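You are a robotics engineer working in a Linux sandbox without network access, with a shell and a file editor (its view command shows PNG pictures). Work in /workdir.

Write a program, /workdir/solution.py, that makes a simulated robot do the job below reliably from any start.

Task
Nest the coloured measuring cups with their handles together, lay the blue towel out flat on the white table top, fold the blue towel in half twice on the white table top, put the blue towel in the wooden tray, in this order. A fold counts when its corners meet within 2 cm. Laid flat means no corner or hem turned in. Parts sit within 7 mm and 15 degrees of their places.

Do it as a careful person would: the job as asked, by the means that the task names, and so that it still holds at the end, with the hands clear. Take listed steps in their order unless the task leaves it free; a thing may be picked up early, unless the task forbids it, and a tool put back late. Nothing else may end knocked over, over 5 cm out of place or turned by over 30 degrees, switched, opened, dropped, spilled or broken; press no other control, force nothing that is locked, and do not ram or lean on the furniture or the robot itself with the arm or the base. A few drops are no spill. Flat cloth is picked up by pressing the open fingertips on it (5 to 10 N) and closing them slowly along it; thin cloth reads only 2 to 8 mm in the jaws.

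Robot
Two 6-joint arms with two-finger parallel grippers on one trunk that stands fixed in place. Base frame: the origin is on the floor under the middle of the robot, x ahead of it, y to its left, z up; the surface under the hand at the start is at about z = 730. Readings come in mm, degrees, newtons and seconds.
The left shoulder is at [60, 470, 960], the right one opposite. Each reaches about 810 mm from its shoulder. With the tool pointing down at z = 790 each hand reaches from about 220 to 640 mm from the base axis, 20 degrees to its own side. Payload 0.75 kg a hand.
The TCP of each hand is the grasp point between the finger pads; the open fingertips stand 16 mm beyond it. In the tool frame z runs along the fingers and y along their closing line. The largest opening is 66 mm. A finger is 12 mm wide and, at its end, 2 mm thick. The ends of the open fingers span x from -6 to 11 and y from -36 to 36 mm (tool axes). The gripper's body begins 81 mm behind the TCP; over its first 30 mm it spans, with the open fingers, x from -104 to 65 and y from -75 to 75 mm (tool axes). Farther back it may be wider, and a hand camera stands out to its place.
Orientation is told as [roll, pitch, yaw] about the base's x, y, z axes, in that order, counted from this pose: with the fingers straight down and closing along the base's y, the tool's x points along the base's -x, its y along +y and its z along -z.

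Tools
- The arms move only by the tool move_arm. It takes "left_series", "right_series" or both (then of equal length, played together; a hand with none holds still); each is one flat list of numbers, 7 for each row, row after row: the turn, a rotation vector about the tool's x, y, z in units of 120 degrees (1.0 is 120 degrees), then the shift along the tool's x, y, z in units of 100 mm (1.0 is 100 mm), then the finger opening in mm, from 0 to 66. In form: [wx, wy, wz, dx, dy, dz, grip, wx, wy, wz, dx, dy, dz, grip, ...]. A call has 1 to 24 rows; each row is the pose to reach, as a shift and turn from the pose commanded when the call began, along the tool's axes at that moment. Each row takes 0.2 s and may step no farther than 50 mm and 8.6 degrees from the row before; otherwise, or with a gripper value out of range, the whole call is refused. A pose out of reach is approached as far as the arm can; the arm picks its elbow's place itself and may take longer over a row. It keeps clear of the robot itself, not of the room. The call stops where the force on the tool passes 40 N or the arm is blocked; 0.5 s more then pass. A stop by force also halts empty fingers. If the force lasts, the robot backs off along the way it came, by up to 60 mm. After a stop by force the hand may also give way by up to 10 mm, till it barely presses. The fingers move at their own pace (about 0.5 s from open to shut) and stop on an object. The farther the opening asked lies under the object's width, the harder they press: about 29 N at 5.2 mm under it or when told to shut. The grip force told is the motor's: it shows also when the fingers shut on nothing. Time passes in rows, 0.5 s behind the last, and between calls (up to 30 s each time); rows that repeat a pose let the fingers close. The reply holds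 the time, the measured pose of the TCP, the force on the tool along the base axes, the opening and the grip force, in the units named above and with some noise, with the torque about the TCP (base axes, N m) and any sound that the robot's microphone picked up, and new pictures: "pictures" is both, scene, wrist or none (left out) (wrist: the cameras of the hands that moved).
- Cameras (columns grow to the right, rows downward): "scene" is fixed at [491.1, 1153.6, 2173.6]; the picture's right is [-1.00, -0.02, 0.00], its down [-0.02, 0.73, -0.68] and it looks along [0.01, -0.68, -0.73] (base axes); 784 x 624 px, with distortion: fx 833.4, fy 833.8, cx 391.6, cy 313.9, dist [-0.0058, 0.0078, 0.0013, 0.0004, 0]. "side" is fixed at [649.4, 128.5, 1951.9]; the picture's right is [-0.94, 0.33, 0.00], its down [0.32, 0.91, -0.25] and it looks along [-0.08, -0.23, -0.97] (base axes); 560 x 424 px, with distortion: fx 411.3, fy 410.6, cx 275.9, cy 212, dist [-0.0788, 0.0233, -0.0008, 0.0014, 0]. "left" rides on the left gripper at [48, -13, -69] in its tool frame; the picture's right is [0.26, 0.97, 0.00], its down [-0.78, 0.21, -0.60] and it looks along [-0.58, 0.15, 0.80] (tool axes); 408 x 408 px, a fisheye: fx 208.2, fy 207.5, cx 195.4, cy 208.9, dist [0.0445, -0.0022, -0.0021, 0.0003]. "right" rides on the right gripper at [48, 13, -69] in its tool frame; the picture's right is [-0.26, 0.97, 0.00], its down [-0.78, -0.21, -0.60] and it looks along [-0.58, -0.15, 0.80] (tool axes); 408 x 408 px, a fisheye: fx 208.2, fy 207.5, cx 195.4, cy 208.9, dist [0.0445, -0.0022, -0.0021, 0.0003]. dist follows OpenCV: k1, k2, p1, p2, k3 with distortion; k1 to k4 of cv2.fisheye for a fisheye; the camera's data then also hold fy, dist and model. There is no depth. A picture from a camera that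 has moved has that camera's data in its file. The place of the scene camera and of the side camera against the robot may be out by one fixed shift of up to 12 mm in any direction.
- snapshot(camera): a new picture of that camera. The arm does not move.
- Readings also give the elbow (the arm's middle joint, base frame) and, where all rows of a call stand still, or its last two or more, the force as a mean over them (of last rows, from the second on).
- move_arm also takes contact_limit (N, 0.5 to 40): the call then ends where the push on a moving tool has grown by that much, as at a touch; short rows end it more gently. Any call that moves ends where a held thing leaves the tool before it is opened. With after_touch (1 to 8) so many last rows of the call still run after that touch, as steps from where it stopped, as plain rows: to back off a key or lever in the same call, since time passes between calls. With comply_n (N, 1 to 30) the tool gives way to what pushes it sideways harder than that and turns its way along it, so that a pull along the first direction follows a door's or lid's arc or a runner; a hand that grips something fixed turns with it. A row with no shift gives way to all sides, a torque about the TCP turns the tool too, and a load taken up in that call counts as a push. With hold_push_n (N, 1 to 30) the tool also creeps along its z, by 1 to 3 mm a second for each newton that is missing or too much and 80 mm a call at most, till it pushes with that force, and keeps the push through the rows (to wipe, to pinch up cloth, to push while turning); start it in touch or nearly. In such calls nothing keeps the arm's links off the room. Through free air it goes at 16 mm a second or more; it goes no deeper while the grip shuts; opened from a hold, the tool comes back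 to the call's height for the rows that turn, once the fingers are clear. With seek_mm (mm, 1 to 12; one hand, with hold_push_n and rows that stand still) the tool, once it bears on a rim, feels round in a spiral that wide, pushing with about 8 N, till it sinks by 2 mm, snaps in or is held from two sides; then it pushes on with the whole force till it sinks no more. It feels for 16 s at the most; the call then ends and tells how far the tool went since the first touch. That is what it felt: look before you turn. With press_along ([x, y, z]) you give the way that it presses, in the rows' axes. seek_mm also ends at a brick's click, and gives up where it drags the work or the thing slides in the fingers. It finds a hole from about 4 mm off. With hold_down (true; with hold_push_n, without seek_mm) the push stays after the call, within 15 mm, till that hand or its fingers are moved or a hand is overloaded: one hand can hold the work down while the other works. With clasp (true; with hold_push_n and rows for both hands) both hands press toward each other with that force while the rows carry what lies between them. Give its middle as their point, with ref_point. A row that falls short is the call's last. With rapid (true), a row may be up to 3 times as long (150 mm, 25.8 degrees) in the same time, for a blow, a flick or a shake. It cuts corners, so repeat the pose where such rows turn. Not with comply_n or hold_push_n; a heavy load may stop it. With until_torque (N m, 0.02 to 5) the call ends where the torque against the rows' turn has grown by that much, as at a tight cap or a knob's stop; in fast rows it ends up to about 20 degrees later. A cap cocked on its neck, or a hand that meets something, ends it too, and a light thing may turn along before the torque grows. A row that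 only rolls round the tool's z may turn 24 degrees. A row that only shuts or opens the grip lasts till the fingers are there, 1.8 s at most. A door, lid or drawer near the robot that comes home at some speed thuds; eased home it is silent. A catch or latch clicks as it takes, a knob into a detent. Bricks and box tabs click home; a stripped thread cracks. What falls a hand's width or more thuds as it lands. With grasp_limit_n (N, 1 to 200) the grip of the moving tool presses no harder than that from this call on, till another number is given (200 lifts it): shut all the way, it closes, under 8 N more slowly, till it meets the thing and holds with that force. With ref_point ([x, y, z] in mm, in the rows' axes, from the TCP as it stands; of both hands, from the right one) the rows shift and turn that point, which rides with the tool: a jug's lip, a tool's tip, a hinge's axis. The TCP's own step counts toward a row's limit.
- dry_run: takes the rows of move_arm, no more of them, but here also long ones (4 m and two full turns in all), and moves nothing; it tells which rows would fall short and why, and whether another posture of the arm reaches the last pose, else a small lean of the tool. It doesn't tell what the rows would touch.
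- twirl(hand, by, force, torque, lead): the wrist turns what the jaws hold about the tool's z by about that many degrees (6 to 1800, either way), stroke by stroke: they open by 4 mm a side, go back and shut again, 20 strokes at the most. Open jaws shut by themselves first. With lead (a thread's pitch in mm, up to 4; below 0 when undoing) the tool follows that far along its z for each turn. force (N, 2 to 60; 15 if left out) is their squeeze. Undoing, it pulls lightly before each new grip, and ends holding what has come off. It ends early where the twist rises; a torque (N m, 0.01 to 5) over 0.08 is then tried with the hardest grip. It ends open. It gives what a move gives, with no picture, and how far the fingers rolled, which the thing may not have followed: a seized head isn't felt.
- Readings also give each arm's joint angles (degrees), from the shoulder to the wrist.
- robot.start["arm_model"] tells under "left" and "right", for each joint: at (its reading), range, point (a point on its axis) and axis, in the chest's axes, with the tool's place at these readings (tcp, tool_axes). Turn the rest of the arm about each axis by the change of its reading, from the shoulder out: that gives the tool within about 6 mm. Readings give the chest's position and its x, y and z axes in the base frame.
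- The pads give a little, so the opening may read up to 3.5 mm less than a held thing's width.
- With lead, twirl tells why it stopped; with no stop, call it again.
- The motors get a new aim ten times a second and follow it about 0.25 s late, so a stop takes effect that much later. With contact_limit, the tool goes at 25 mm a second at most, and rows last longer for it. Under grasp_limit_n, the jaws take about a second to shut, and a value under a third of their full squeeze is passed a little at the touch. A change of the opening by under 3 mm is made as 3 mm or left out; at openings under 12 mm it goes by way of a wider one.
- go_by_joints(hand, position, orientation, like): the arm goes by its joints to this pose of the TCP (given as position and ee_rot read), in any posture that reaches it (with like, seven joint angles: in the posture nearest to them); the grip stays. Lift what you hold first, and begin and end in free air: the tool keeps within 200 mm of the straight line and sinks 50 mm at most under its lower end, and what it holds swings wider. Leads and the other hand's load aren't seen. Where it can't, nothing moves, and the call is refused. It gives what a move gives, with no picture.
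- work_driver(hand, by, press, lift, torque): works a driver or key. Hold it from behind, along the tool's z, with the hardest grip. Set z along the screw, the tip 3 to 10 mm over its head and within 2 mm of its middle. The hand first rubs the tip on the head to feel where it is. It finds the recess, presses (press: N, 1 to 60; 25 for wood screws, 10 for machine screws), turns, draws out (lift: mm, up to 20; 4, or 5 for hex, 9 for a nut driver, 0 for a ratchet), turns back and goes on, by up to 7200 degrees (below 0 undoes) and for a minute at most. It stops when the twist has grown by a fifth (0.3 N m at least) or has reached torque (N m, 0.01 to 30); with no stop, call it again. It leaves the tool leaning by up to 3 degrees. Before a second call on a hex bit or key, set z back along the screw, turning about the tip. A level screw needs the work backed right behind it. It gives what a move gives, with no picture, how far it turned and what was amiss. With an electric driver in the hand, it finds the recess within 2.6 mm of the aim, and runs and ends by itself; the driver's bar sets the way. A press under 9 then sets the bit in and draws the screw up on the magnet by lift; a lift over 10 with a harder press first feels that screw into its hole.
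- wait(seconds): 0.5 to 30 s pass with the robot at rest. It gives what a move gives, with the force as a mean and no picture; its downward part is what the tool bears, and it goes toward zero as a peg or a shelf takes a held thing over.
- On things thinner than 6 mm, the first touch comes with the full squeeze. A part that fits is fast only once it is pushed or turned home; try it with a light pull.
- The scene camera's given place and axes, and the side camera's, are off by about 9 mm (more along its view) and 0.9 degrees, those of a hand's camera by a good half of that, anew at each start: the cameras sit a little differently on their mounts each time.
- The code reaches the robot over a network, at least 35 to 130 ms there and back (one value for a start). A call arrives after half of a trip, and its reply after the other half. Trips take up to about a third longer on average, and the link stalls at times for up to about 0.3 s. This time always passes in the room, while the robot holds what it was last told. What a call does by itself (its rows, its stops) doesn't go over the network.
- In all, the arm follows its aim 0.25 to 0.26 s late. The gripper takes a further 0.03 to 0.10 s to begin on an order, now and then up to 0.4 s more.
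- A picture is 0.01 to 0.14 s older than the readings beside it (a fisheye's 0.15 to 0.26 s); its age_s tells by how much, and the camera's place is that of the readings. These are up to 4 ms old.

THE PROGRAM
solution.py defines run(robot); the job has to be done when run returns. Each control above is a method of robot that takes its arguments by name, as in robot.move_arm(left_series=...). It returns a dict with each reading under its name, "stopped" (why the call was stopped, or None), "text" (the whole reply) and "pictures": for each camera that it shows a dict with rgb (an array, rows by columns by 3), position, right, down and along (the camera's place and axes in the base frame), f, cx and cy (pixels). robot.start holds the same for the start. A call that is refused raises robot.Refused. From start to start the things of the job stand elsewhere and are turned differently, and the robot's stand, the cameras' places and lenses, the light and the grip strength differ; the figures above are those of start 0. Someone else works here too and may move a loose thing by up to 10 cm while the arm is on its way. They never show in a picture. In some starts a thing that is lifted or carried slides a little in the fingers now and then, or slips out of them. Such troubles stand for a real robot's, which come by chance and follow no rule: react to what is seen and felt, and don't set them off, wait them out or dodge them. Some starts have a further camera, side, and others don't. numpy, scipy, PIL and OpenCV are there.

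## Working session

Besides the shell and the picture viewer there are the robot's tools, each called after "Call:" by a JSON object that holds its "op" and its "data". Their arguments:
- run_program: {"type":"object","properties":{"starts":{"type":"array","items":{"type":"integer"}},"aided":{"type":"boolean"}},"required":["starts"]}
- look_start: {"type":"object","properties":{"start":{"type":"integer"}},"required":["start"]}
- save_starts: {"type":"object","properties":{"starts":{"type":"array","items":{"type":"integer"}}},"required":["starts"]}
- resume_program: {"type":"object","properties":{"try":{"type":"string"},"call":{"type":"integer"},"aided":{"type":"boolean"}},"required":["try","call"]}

Start 0 reads:
t: 0.0
left_position: [341.9, 93.5, 997.6]
left_ee_rot: [0.6, 0.5, 0.0]
left_ft_force: [0.2, 0.3, 0.8]
left_torque: [0.01, -0.05, 0.02]
left_width: 66.0
left_grasp_force: 0.1
left_joint angles: [53.2, 23.4, 0.0, 69.4, 0.0, 88.0, 53.2]
left_elbow: [164.0, 330.9, 1212.1]
right_position: [341.1, -241.2, 1095.7]
right_ee_rot: [-0.2, 0.3, 0.0]
right_ft_force: [0.1, -0.7, 0.8]
right_torque: [-0.03, 0.0, -0.02]
right_width: 66.0
right_grasp_force: 0.3
right_joint angles: [39.1, 1.2, 0.0, 81.8, 0.1, 97.4, 39.1]
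right_elbow: [110.8, -428.0, 1258.9]
chest position: [0.1, 0.0, 959.9]
chest axes: [[1.0, 0.0004, 0.0], [-0.0004, 1.0, 0.0], [0.0, 0.0, 1.0]]
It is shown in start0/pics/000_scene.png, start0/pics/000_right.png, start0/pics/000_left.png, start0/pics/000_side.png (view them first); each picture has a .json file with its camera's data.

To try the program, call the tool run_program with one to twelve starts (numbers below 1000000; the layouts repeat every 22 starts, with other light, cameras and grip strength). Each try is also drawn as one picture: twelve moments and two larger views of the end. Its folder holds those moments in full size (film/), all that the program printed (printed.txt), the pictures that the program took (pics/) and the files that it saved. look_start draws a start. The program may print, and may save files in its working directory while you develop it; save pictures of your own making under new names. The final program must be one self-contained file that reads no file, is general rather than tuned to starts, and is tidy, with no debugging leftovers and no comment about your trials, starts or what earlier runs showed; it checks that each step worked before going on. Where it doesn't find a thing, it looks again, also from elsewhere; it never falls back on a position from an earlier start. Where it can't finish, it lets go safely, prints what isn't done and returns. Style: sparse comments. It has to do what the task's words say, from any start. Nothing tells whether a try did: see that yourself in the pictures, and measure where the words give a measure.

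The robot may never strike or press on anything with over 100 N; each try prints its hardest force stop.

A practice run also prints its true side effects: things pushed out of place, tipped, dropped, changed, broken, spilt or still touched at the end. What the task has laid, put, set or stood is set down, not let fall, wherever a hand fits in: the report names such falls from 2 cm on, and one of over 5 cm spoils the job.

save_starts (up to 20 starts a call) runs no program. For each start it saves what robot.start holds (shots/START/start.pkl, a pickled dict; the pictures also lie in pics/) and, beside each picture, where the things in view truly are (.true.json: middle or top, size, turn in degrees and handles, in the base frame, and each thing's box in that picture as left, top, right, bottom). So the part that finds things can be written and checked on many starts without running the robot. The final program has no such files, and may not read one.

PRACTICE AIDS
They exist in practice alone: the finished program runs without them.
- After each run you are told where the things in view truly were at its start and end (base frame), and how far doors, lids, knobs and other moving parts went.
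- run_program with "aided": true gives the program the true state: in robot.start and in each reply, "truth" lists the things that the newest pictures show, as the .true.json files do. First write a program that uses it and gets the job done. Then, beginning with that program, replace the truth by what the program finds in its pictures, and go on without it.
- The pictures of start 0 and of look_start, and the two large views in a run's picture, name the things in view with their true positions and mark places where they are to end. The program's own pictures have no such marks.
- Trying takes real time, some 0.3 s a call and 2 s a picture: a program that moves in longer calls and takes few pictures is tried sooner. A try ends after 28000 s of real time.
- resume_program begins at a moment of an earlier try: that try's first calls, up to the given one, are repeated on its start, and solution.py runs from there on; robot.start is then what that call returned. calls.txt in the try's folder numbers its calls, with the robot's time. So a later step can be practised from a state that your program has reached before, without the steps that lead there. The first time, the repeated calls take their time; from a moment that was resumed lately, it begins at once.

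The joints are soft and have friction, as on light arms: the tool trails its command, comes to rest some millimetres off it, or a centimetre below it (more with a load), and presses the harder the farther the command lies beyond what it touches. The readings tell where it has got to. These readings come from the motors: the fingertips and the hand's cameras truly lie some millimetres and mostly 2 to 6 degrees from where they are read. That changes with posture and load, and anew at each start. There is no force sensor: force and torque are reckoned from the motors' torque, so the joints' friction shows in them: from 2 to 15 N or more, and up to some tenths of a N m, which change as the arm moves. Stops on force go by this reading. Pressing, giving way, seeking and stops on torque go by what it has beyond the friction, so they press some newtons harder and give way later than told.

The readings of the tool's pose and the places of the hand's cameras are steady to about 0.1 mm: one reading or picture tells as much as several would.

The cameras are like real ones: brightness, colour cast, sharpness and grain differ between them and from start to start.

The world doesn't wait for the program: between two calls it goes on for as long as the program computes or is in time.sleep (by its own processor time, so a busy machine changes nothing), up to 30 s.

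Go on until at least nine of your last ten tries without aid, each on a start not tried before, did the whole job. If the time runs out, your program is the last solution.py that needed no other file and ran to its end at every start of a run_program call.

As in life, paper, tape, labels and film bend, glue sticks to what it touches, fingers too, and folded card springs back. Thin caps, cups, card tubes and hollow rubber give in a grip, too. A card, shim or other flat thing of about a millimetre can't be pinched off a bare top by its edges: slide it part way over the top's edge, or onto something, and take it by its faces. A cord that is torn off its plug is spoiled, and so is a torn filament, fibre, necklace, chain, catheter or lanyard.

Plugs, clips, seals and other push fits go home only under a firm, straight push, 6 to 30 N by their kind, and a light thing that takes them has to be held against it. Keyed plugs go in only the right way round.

```bash
cd /workdir; ls -laR . | head -50; cat start0/pics/*.json; nproc; free -g; python3 -c "import cv2, scipy, numpy, sys; print(cv2.__version__, scipy.__version__, numpy.__version__, sys.version)"; pip list 2>/dev/null
```

```text
.:
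total 16
drwxr-xr-x  4 agent agent 4096 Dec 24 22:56 .
drwxr-xr-x 22 root  root  4096 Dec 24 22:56 ..
drwxr-xr-x  2 agent agent 4096 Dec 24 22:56 pics
drwxr-xr-x  3 agent agent 4096 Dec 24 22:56 start0

./pics:
total 8
drwxr-xr-x 2 agent agent 4096 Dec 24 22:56 .
drwxr-xr-x 4 agent agent 4096 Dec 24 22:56 ..

./start0:
total 12
drwxr-xr-x 3 agent agent 4096 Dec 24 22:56 .
drwxr-xr-x 4 agent agent 4096 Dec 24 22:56 ..
drwxr-xr-x 2 agent agent 4096 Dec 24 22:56 pics

./start0/pics:
total 1492
drwxr-xr-x 2 agent agent   4096 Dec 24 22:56 .
drwxr-xr-x 3 agent agent   4096 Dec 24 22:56 ..
-rw-r--r-- 1 agent agent    272 Jan  1  1970 000_left.json
-rw-r--r-- 1 agent agent 266691 Jan  1  1970 000_left.png
-rw-r--r-- 1 agent agent    275 Jan  1  1970 000_right.json
-rw-r--r-- 1 agent agent 197195 Jan  1  1970 000_right.png
-rw-r--r-- 1 agent agent    274 Jan  1  1970 000_scene.json
-rw-r--r-- 1 agent agent 685127 Jan  1  1970 000_scene.png
-rw-r--r-- 1 agent agent    275 Jan  1  1970 000_side.json
-rw-r--r-- 1 agent agent 340401 Jan  1  1970 000_side.png
{"position": [293.9, 79.5, 1066.7], "right": [-0.2564, 0.9665, 0.0115], "down": [0.7801, 0.1999, 0.5929], "along": [0.5708, 0.1611, -0.8051], "f": 208.2, "cx": 195.4, "cy": 208.9, "fy": 207.5, "dist": [0.0445, -0.0022, -0.0021, 0.0003], "model": "fisheye", "age_s": 0.193}{"position": [293.7, -228.0, 1165.8], "right": [0.2563, 0.9666, -0.0051], "down": [0.7785, -0.2032, 0.5939], "along": [0.573, -0.1561, -0.8046], "f": 208.2, "cx": 195.4, "cy": 208.9, "fy": 207.5, "dist": [0.0445, -0.0022, -0.0021, 0.0003], "model": "fisheye", "age_s": 0.253}{"position": [491.1, 1153.6, 2173.6], "right": [-0.9998, -0.0208, 0.0], "down": [-0.0152, 0.73, -0.6833], "along": [0.0142, -0.6831, -0.7301], "f": 833.4, "cx": 391.6, "cy": 313.9, "fy": 833.8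, "dist": [-0.0058, 0.0078, 0.0013, 0.0004, 0], "model": "radial", "age_s": 0.116}{"position": [649.4, 128.5, 1951.9], "right": [-0.9435, 0.3315, 0.0], "down": [0.3212, 0.9143, -0.2467], "along": [-0.0818, -0.2328, -0.9691], "f": 411.3, "cx": 275.9, "cy": 212.0, "fy": 410.6, "dist": [-0.0788, 0.0233, -0.0008, 0.0014, 0], "model": "radial", "age_s": 0.126}2
               total        used        free      shared  buff/cache   available
Mem:               3           0           3           0           0           3
Swap:              0           0           0
4.12.0 1.16.1 2.3.5 3.13.15 (main, Aug  5 2026, 12:25:43) [GCC 15.3.0]
```

View /workdir/start0/pics/000_scene.png

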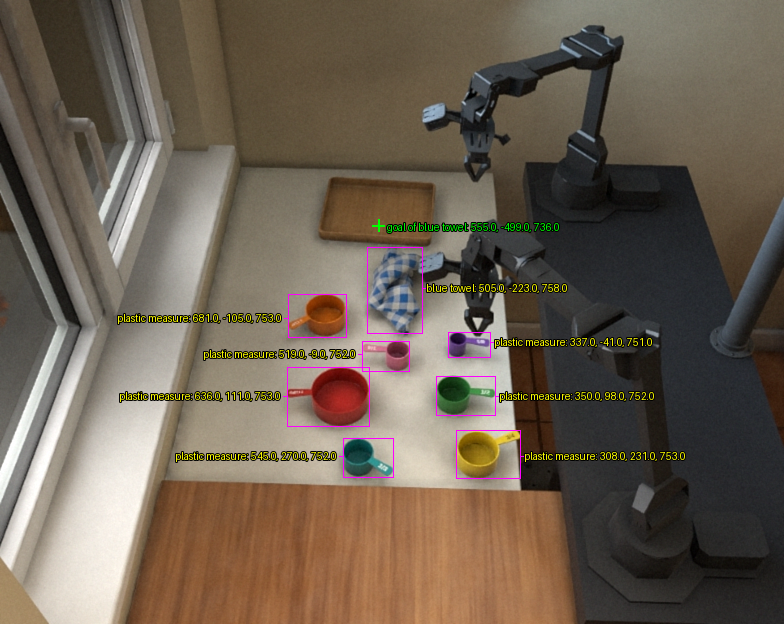

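View /workdir/start0/pics/000_side.png

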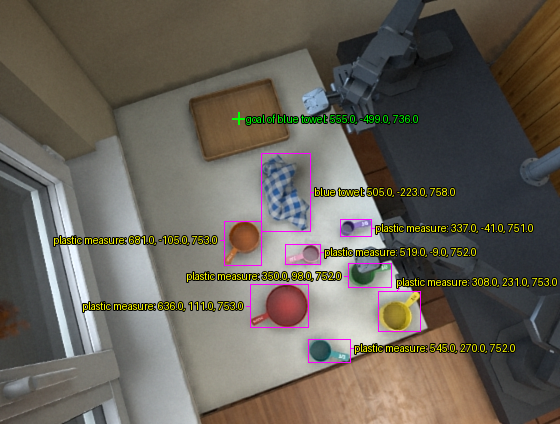

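View /workdir/start0/pics/000_left.png

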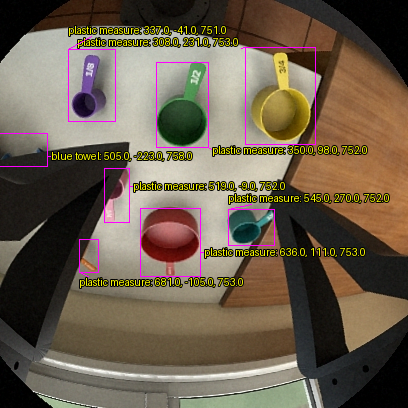

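View /workdir/start0/pics/000_right.png

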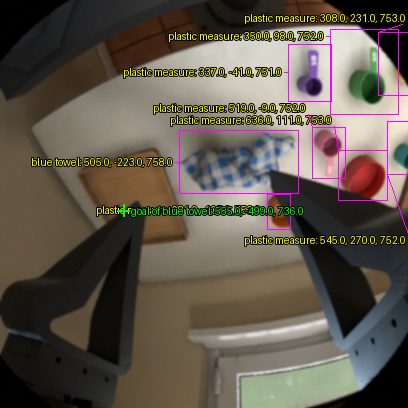

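Call:
{"op": "save_starts", "data": {"starts": [0,1,2,3,4,5,6,7,8,9,10,11,12,13,14,15,16,17,18,19]}}

```text
shots/0: start.pkl, pics/000_scene.true.json, pics/000_right.true.json, pics/000_left.true.json, pics/000_side.true.json
shots/1: start.pkl, pics/000_scene.true.json, pics/000_right.true.json, pics/000_left.true.json, pics/000_side.true.json
shots/2: start.pkl, pics/000_scene.true.json, pics/000_right.true.json, pics/000_left.true.json, pics/000_side.true.json
shots/3: start.pkl, pics/000_scene.true.json, pics/000_right.true.json, pics/000_left.true.json, pics/000_side.true.json
shots/4: start.pkl, pics/000_scene.true.json, pics/000_right.true.json, pics/000_left.true.json, pics/000_side.true.json
shots/5: start.pkl, pics/000_scene.true.json, pics/000_right.true.json, pics/000_left.true.json, pics/000_side.true.json
shots/6: start.pkl, pics/000_scene.true.json, pics/000_right.true.json, pics/000_left.true.json, pics/000_side.true.json
shots/7: start.pkl, pics/000_scene.true.json, pics/000_right.true.json, pics/000_left.true.json, pics/000_side.true.json
shots/8: start.pkl, pics/000_scene.true.json, pics/000_right.true.json, pics/000_left.true.json, pics/000_side.true.json
shots/9: start.pkl, pics/000_scene.true.json, pics/000_right.true.json, pics/000_left.true.json, pics/000_side.true.json
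shots/10: start.pkl, pics/000_scene.true.json, pics/000_right.true.json, pics/000_left.true.json, pics/000_side.true.json
shots/11: start.pkl, pics/000_scene.true.json, pics/000_right.true.json, pics/000_left.true.json, pics/000_side.true.json
shots/12: start.pkl, pics/000_scene.true.json, pics/000_right.true.json, pics/000_left.true.json, pics/000_side.true.json
shots/13: start.pkl, pics/000_scene.true.json, pics/000_right.true.json, pics/000_left.true.json, pics/000_side.true.json
shots/14: start.pkl, pics/000_scene.true.json, pics/000_right.true.json, pics/000_left.true.json, pics/000_side.true.json
shots/15: start.pkl, pics/000_scene.true.json, pics/000_right.true.json, pics/000_left.true.json, pics/000_side.true.json
shots/16: start.pkl, pics/000_scene.true.json, pics/000_right.true.json, pics/000_left.true.json, pics/000_side.true.json
shots/17: start.pkl, pics/000_scene.true.json, pics/000_right.true.json, pics/000_left.true.json, pics/000_side.true.json
shots/18: start.pkl, pics/000_scene.true.json, pics/000_right.true.json, pics/000_left.true.json, pics/000_side.true.json
shots/19: start.pkl, pics/000_scene.true.json, pics/000_right.true.json, pics/000_left.true.json, pics/000_side.true.json
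```

```bash
cd /workdir; ls -R shots | head -40
```

```text
shots:
0
1
10
11
12
13
14
15
16
17
18
19
2
3
4
5
6
7
8
9

shots/0:
pics
start.pkl

shots/0/pics:
000_left.json
000_left.png
000_left.true.json
000_right.json
000_right.png
000_right.true.json
000_scene.json
000_scene.png
000_scene.true.json
000_side.json
000_side.png
000_side.true.json
```

Call:
{"op": "save_starts", "data": {"starts": [20,21,22,23,24,25]}}

```text
shots/20: start.pkl, pics/000_scene.true.json, pics/000_right.true.json, pics/000_left.true.json, pics/000_side.true.json
shots/21: start.pkl, pics/000_scene.true.json, pics/000_right.true.json, pics/000_left.true.json, pics/000_side.true.json
shots/22: start.pkl, pics/000_scene.true.json, pics/000_right.true.json, pics/000_left.true.json, pics/000_side.true.json
shots/23: start.pkl, pics/000_scene.true.json, pics/000_right.true.json, pics/000_left.true.json, pics/000_side.true.json
shots/24: start.pkl, pics/000_scene.true.json, pics/000_right.true.json, pics/000_left.true.json, pics/000_side.true.json
shots/25: start.pkl, pics/000_scene.true.json, pics/000_right.true.json, pics/000_left.true.json, pics/000_side.true.json
```

```bash
cd /workdir; cat shots/0/pics/000_scene.true.json; echo; python3 -c "
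import pickle, numpy as np
d=pickle.load(open('shots/0/start.pkl','rb'))
for k,v in d.items():
    if k=='pictures':
        for c,p in v.items():
            print(c,{a:(b if a!='rgb' else b.shape) for a,b in p.items()})
    else: print(k,repr(v))
"
```

```text
{"time_s": 0.0, "things": [{"name": "plastic measure", "centre": [636.0, 111.0, 753.0], "size": [170.0, 120.0, 47.0], "yaw": 6.0, "tilt": 0, "foot_top_z": [730.0, 777.0], "box": [287, 367, 369, 426]}, {"name": "plastic measure", "centre": [681.0, -105.0, 753.0], "size": [140.0, 90.0, 46.0], "yaw": 37.0, "tilt": 0, "foot_top_z": [730.0, 776.0], "box": [288, 294, 346, 337]}, {"name": "plastic measure", "centre": [308.0, 231.0, 753.0], "size": [132.0, 82.0, 45.0], "yaw": -155.0, "tilt": 0, "foot_top_z": [730.0, 775.0], "box": [456, 430, 520, 478]}, {"name": "plastic measure", "centre": [350.0, 98.0, 752.0], "size": [120.0, 70.0, 45.0], "yaw": 174.0, "tilt": 0, "foot_top_z": [730.0, 775.0], "box": [436, 376, 495, 415]}, {"name": "plastic measure", "centre": [545.0, 270.0, 752.0], "size": [111.0, 61.0, 44.0], "yaw": 146.0, "tilt": 0, "foot_top_z": [730.0, 774.0], "box": [343, 438, 393, 477]}, {"name": "plastic measure", "centre": [519.0, -9.0, 752.0], "size": [102.0, 52.0, 43.0], "yaw": -3.0, "tilt": 0, "foot_top_z": [730.0, 773.0], "box": [362, 341, 409, 371]}, {"name": "plastic measure", "centre": [337.0, -41.0, 751.0], "size": [89.0, 39.0, 42.0], "yaw": 172.0, "tilt": 0, "foot_top_z": [730.0, 772.0], "box": [448, 332, 490, 357]}, {"name": "blue towel", "centre": [505.0, -223.0, 758.0], "corners": [[477.0, -349.0, 731.0], [528.0, -333.0, 731.0], [562.0, -145.0, 766.0], [470.0, -89.0, 731.0]], "top_z": 810.0, "own_corners": [[544.0, -225.0, 731.0], [477.0, -349.0, 731.0], [553.0, -265.0, 731.0], [487.0, -93.0, 731.0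]], "lies_open": 0.18, "box": [367, 247, 422, 333]}, {"name": "white table top", "top": [595.0, -190.0, 730.0], "size": [980.0, 680.0], "yaw": 90.0}, {"name": "wooden tray", "top": [555.0, -499.0, 736.0], "size": [213.0, 273.0], "yaw": -93.0}]}
stopped None
text 't: 0.0\nleft_position: [341.9, 93.5, 997.6]\nleft_ee_rot: [0.6, 0.5, 0.0]\nleft_ft_force: [0.2, 0.3, 0.8]\nleft_torque: [0.01, -0.05, 0.02]\nleft_width: 66.0\nleft_grasp_force: 0.1\nleft_joint angles: [53.2, 23.4, 0.0, 69.4, 0.0, 88.0, 53.2]\nleft_elbow: [164.0, 330.9, 1212.1]\nright_position: [341.1, -241.2, 1095.7]\nright_ee_rot: [-0.2, 0.3, 0.0]\nright_ft_force: [0.1, -0.7, 0.8]\nright_torque: [-0.03, 0.0, -0.02]\nright_width: 66.0\nright_grasp_force: 0.3\nright_joint angles: [39.1, 1.2, 0.0, 81.8, 0.1, 97.4, 39.1]\nright_elbow: [110.8, -428.0, 1258.9]\nchest position: [0.1, 0.0, 959.9]\nchest axes: [[1.0, 0.0004, 0.0], [-0.0004, 1.0, 0.0], [0.0, 0.0, 1.0]]'
t 0.0
left_position [341.9, 93.5, 997.6]
left_ee_rot [0.6, 0.5, 0.0]
left_ft_force [0.2, 0.3, 0.8]
left_torque [0.01, -0.05, 0.02]
left_width 66.0
left_grasp_force 0.1
left_joint angles [53.2, 23.4, 0.0, 69.4, 0.0, 88.0, 53.2]
left_elbow [164.0, 330.9, 1212.1]
right_position [341.1, -241.2, 1095.7]
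right_ee_rot [-0.2, 0.3, 0.0]
right_ft_force [0.1, -0.7, 0.8]
right_torque [-0.03, 0.0, -0.02]
right_width 66.0
right_grasp_force 0.3
right_joint angles [39.1, 1.2, 0.0, 81.8, 0.1, 97.4, 39.1]
right_elbow [110.8, -428.0, 1258.9]
chest position [0.1, 0.0, 959.9]
chest axes [[1.0, 0.0004, 0.0], [-0.0004, 1.0, 0.0], [0.0, 0.0, 1.0]]
scene {'position': array([ 491.1, 1153.6, 2173.6]), 'right': array([-0.9998, -0.0208,  0.    ]), 'down': array([-0.0152,  0.73  , -0.6833]), 'along': array([ 0.0142, -0.6831, -0.7301]), 'f': 833.4, 'cx': 391.6, 'cy': 313.9, 'fy': 833.8, 'dist': array([-0.0058,  0.0078,  0.0013,  0.0004,  0.    ]), 'model': 'radial', 'age_s': 0.116, 'rgb': (624, 784, 3)}
right {'position': array([ 293.7, -228. , 1165.8]), 'right': array([ 0.2563,  0.9666, -0.0051]), 'down': array([ 0.7785, -0.2032,  0.5939]), 'along': array([ 0.573 , -0.1561, -0.8046]), 'f': 208.2, 'cx': 195.4, 'cy': 208.9, 'fy': 207.5, 'dist': array([ 0.0445, -0.0022, -0.0021,  0.0003]), 'model': 'fisheye', 'age_s': 0.253, 'rgb': (408, 408, 3)}
left {'position': array([ 293.9,   79.5, 1066.7]), 'right': array([-0.2564,  0.9665,  0.0115]), 'down': array([0.7801, 0.1999, 0.5929]), 'along': array([ 0.5708,  0.1611, -0.8051]), 'f': 208.2, 'cx': 195.4, 'cy': 208.9, 'fy': 207.5, 'dist': array([ 0.0445, -0.0022, -0.0021,  0.0003]), 'model': 'fisheye', 'age_s': 0.193, 'rgb': (408, 408, 3)}
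side {'position': array([ 649.4,  128.5, 1951.9]), 'right': array([-0.9435,  0.3315,  0.    ]), 'down': array([ 0.3212,  0.9143, -0.2467]), 'along': array([-0.0818, -0.2328, -0.9691]), 'f': 411.3, 'cx': 275.9, 'cy': 212.0, 'fy': 410.6, 'dist': array([-0.0788,  0.0233, -0.0008,  0.0014,  0.    ]), 'model': 'radial', 'age_s': 0.126, 'rgb': (424, 560, 3)}
arm_model {'left': {'at': [53.2, 23.35, 0.0, 69.43, 0.03, 88.01, 53.17], 'range': [[-175.0, 175.0], [-104.0, 70.0], [0.0, 0.0], [2.0, 178.0], [-175.0, 175.0], [-105.0, 126.0], [-175.0, 175.0]], 'point': [[60.0, 470.0, -48.0], [60.0, 470.0, 0.0], [60.0, 470.0, 0.0], [164.0, 331.0, 251.8], [283.7, 171.0, 242.1], [343.5, 91.1, 237.3], [342.6, 92.2, 132.5]], 'axis': [[0.0, 0.0, -1.0], [0.8007, 0.5991, 0.0], [0.0, 0.0, 0.0], [0.8007, 0.5991, 0.0], [-0.5984, 0.7998, 0.0485], [0.8007, 0.5991, -0.0005], [0.0087, -0.0108, 0.9999]], 'slides': [False, False, False, False, False, False, False], 'tcp': [341.8, 93.2, 37.5], 'tool_axes': [[-1.0, -0.0004, 0.0079], [-0.0003, 0.9999, 0.0108], [-0.0079, 0.0108, -0.9999]]}, 'right': {'at': [39.09, 1.19, 0.0, 81.78, 0.07, 97.42, 39.07], 'range': [[-175.0, 175.0], [-104.0, 70.0], [0.0, 0.0], [2.0, 178.0], [-175.0, 175.0], [-105.0, 126.0], [-175.0, 175.0]], 'point': [[60.0, -470.0, -48.1], [60.0, -470.0, 0.0], [60.0, -470.0, 0.0], [111.0, -428.5, 298.7], [265.1, -303.4, 323.2], [342.2, -240.8, 335.4], [341.5, -241.1, 230.7]], 'axis': [[0.0, 0.0, 1.0], [-0.6305, 0.7762, 0.0], [0.0, 0.0, 0.0], [-0.6305, 0.7762, 0.0], [0.7703, 0.6258, 0.1224], [-0.6306, 0.7761, 0.0011], [-0.0059, -0.0033, -1.0]], 'slides': [False, False, False, False, False, False, False], 'tcp': [341.0, -241.5, 135.7], 'tool_axes': [[-1.0, 0.0004, 0.0051], [0.0004, 1.0, -0.0033], [-0.0051, -0.0033, -1.0]]}}
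```

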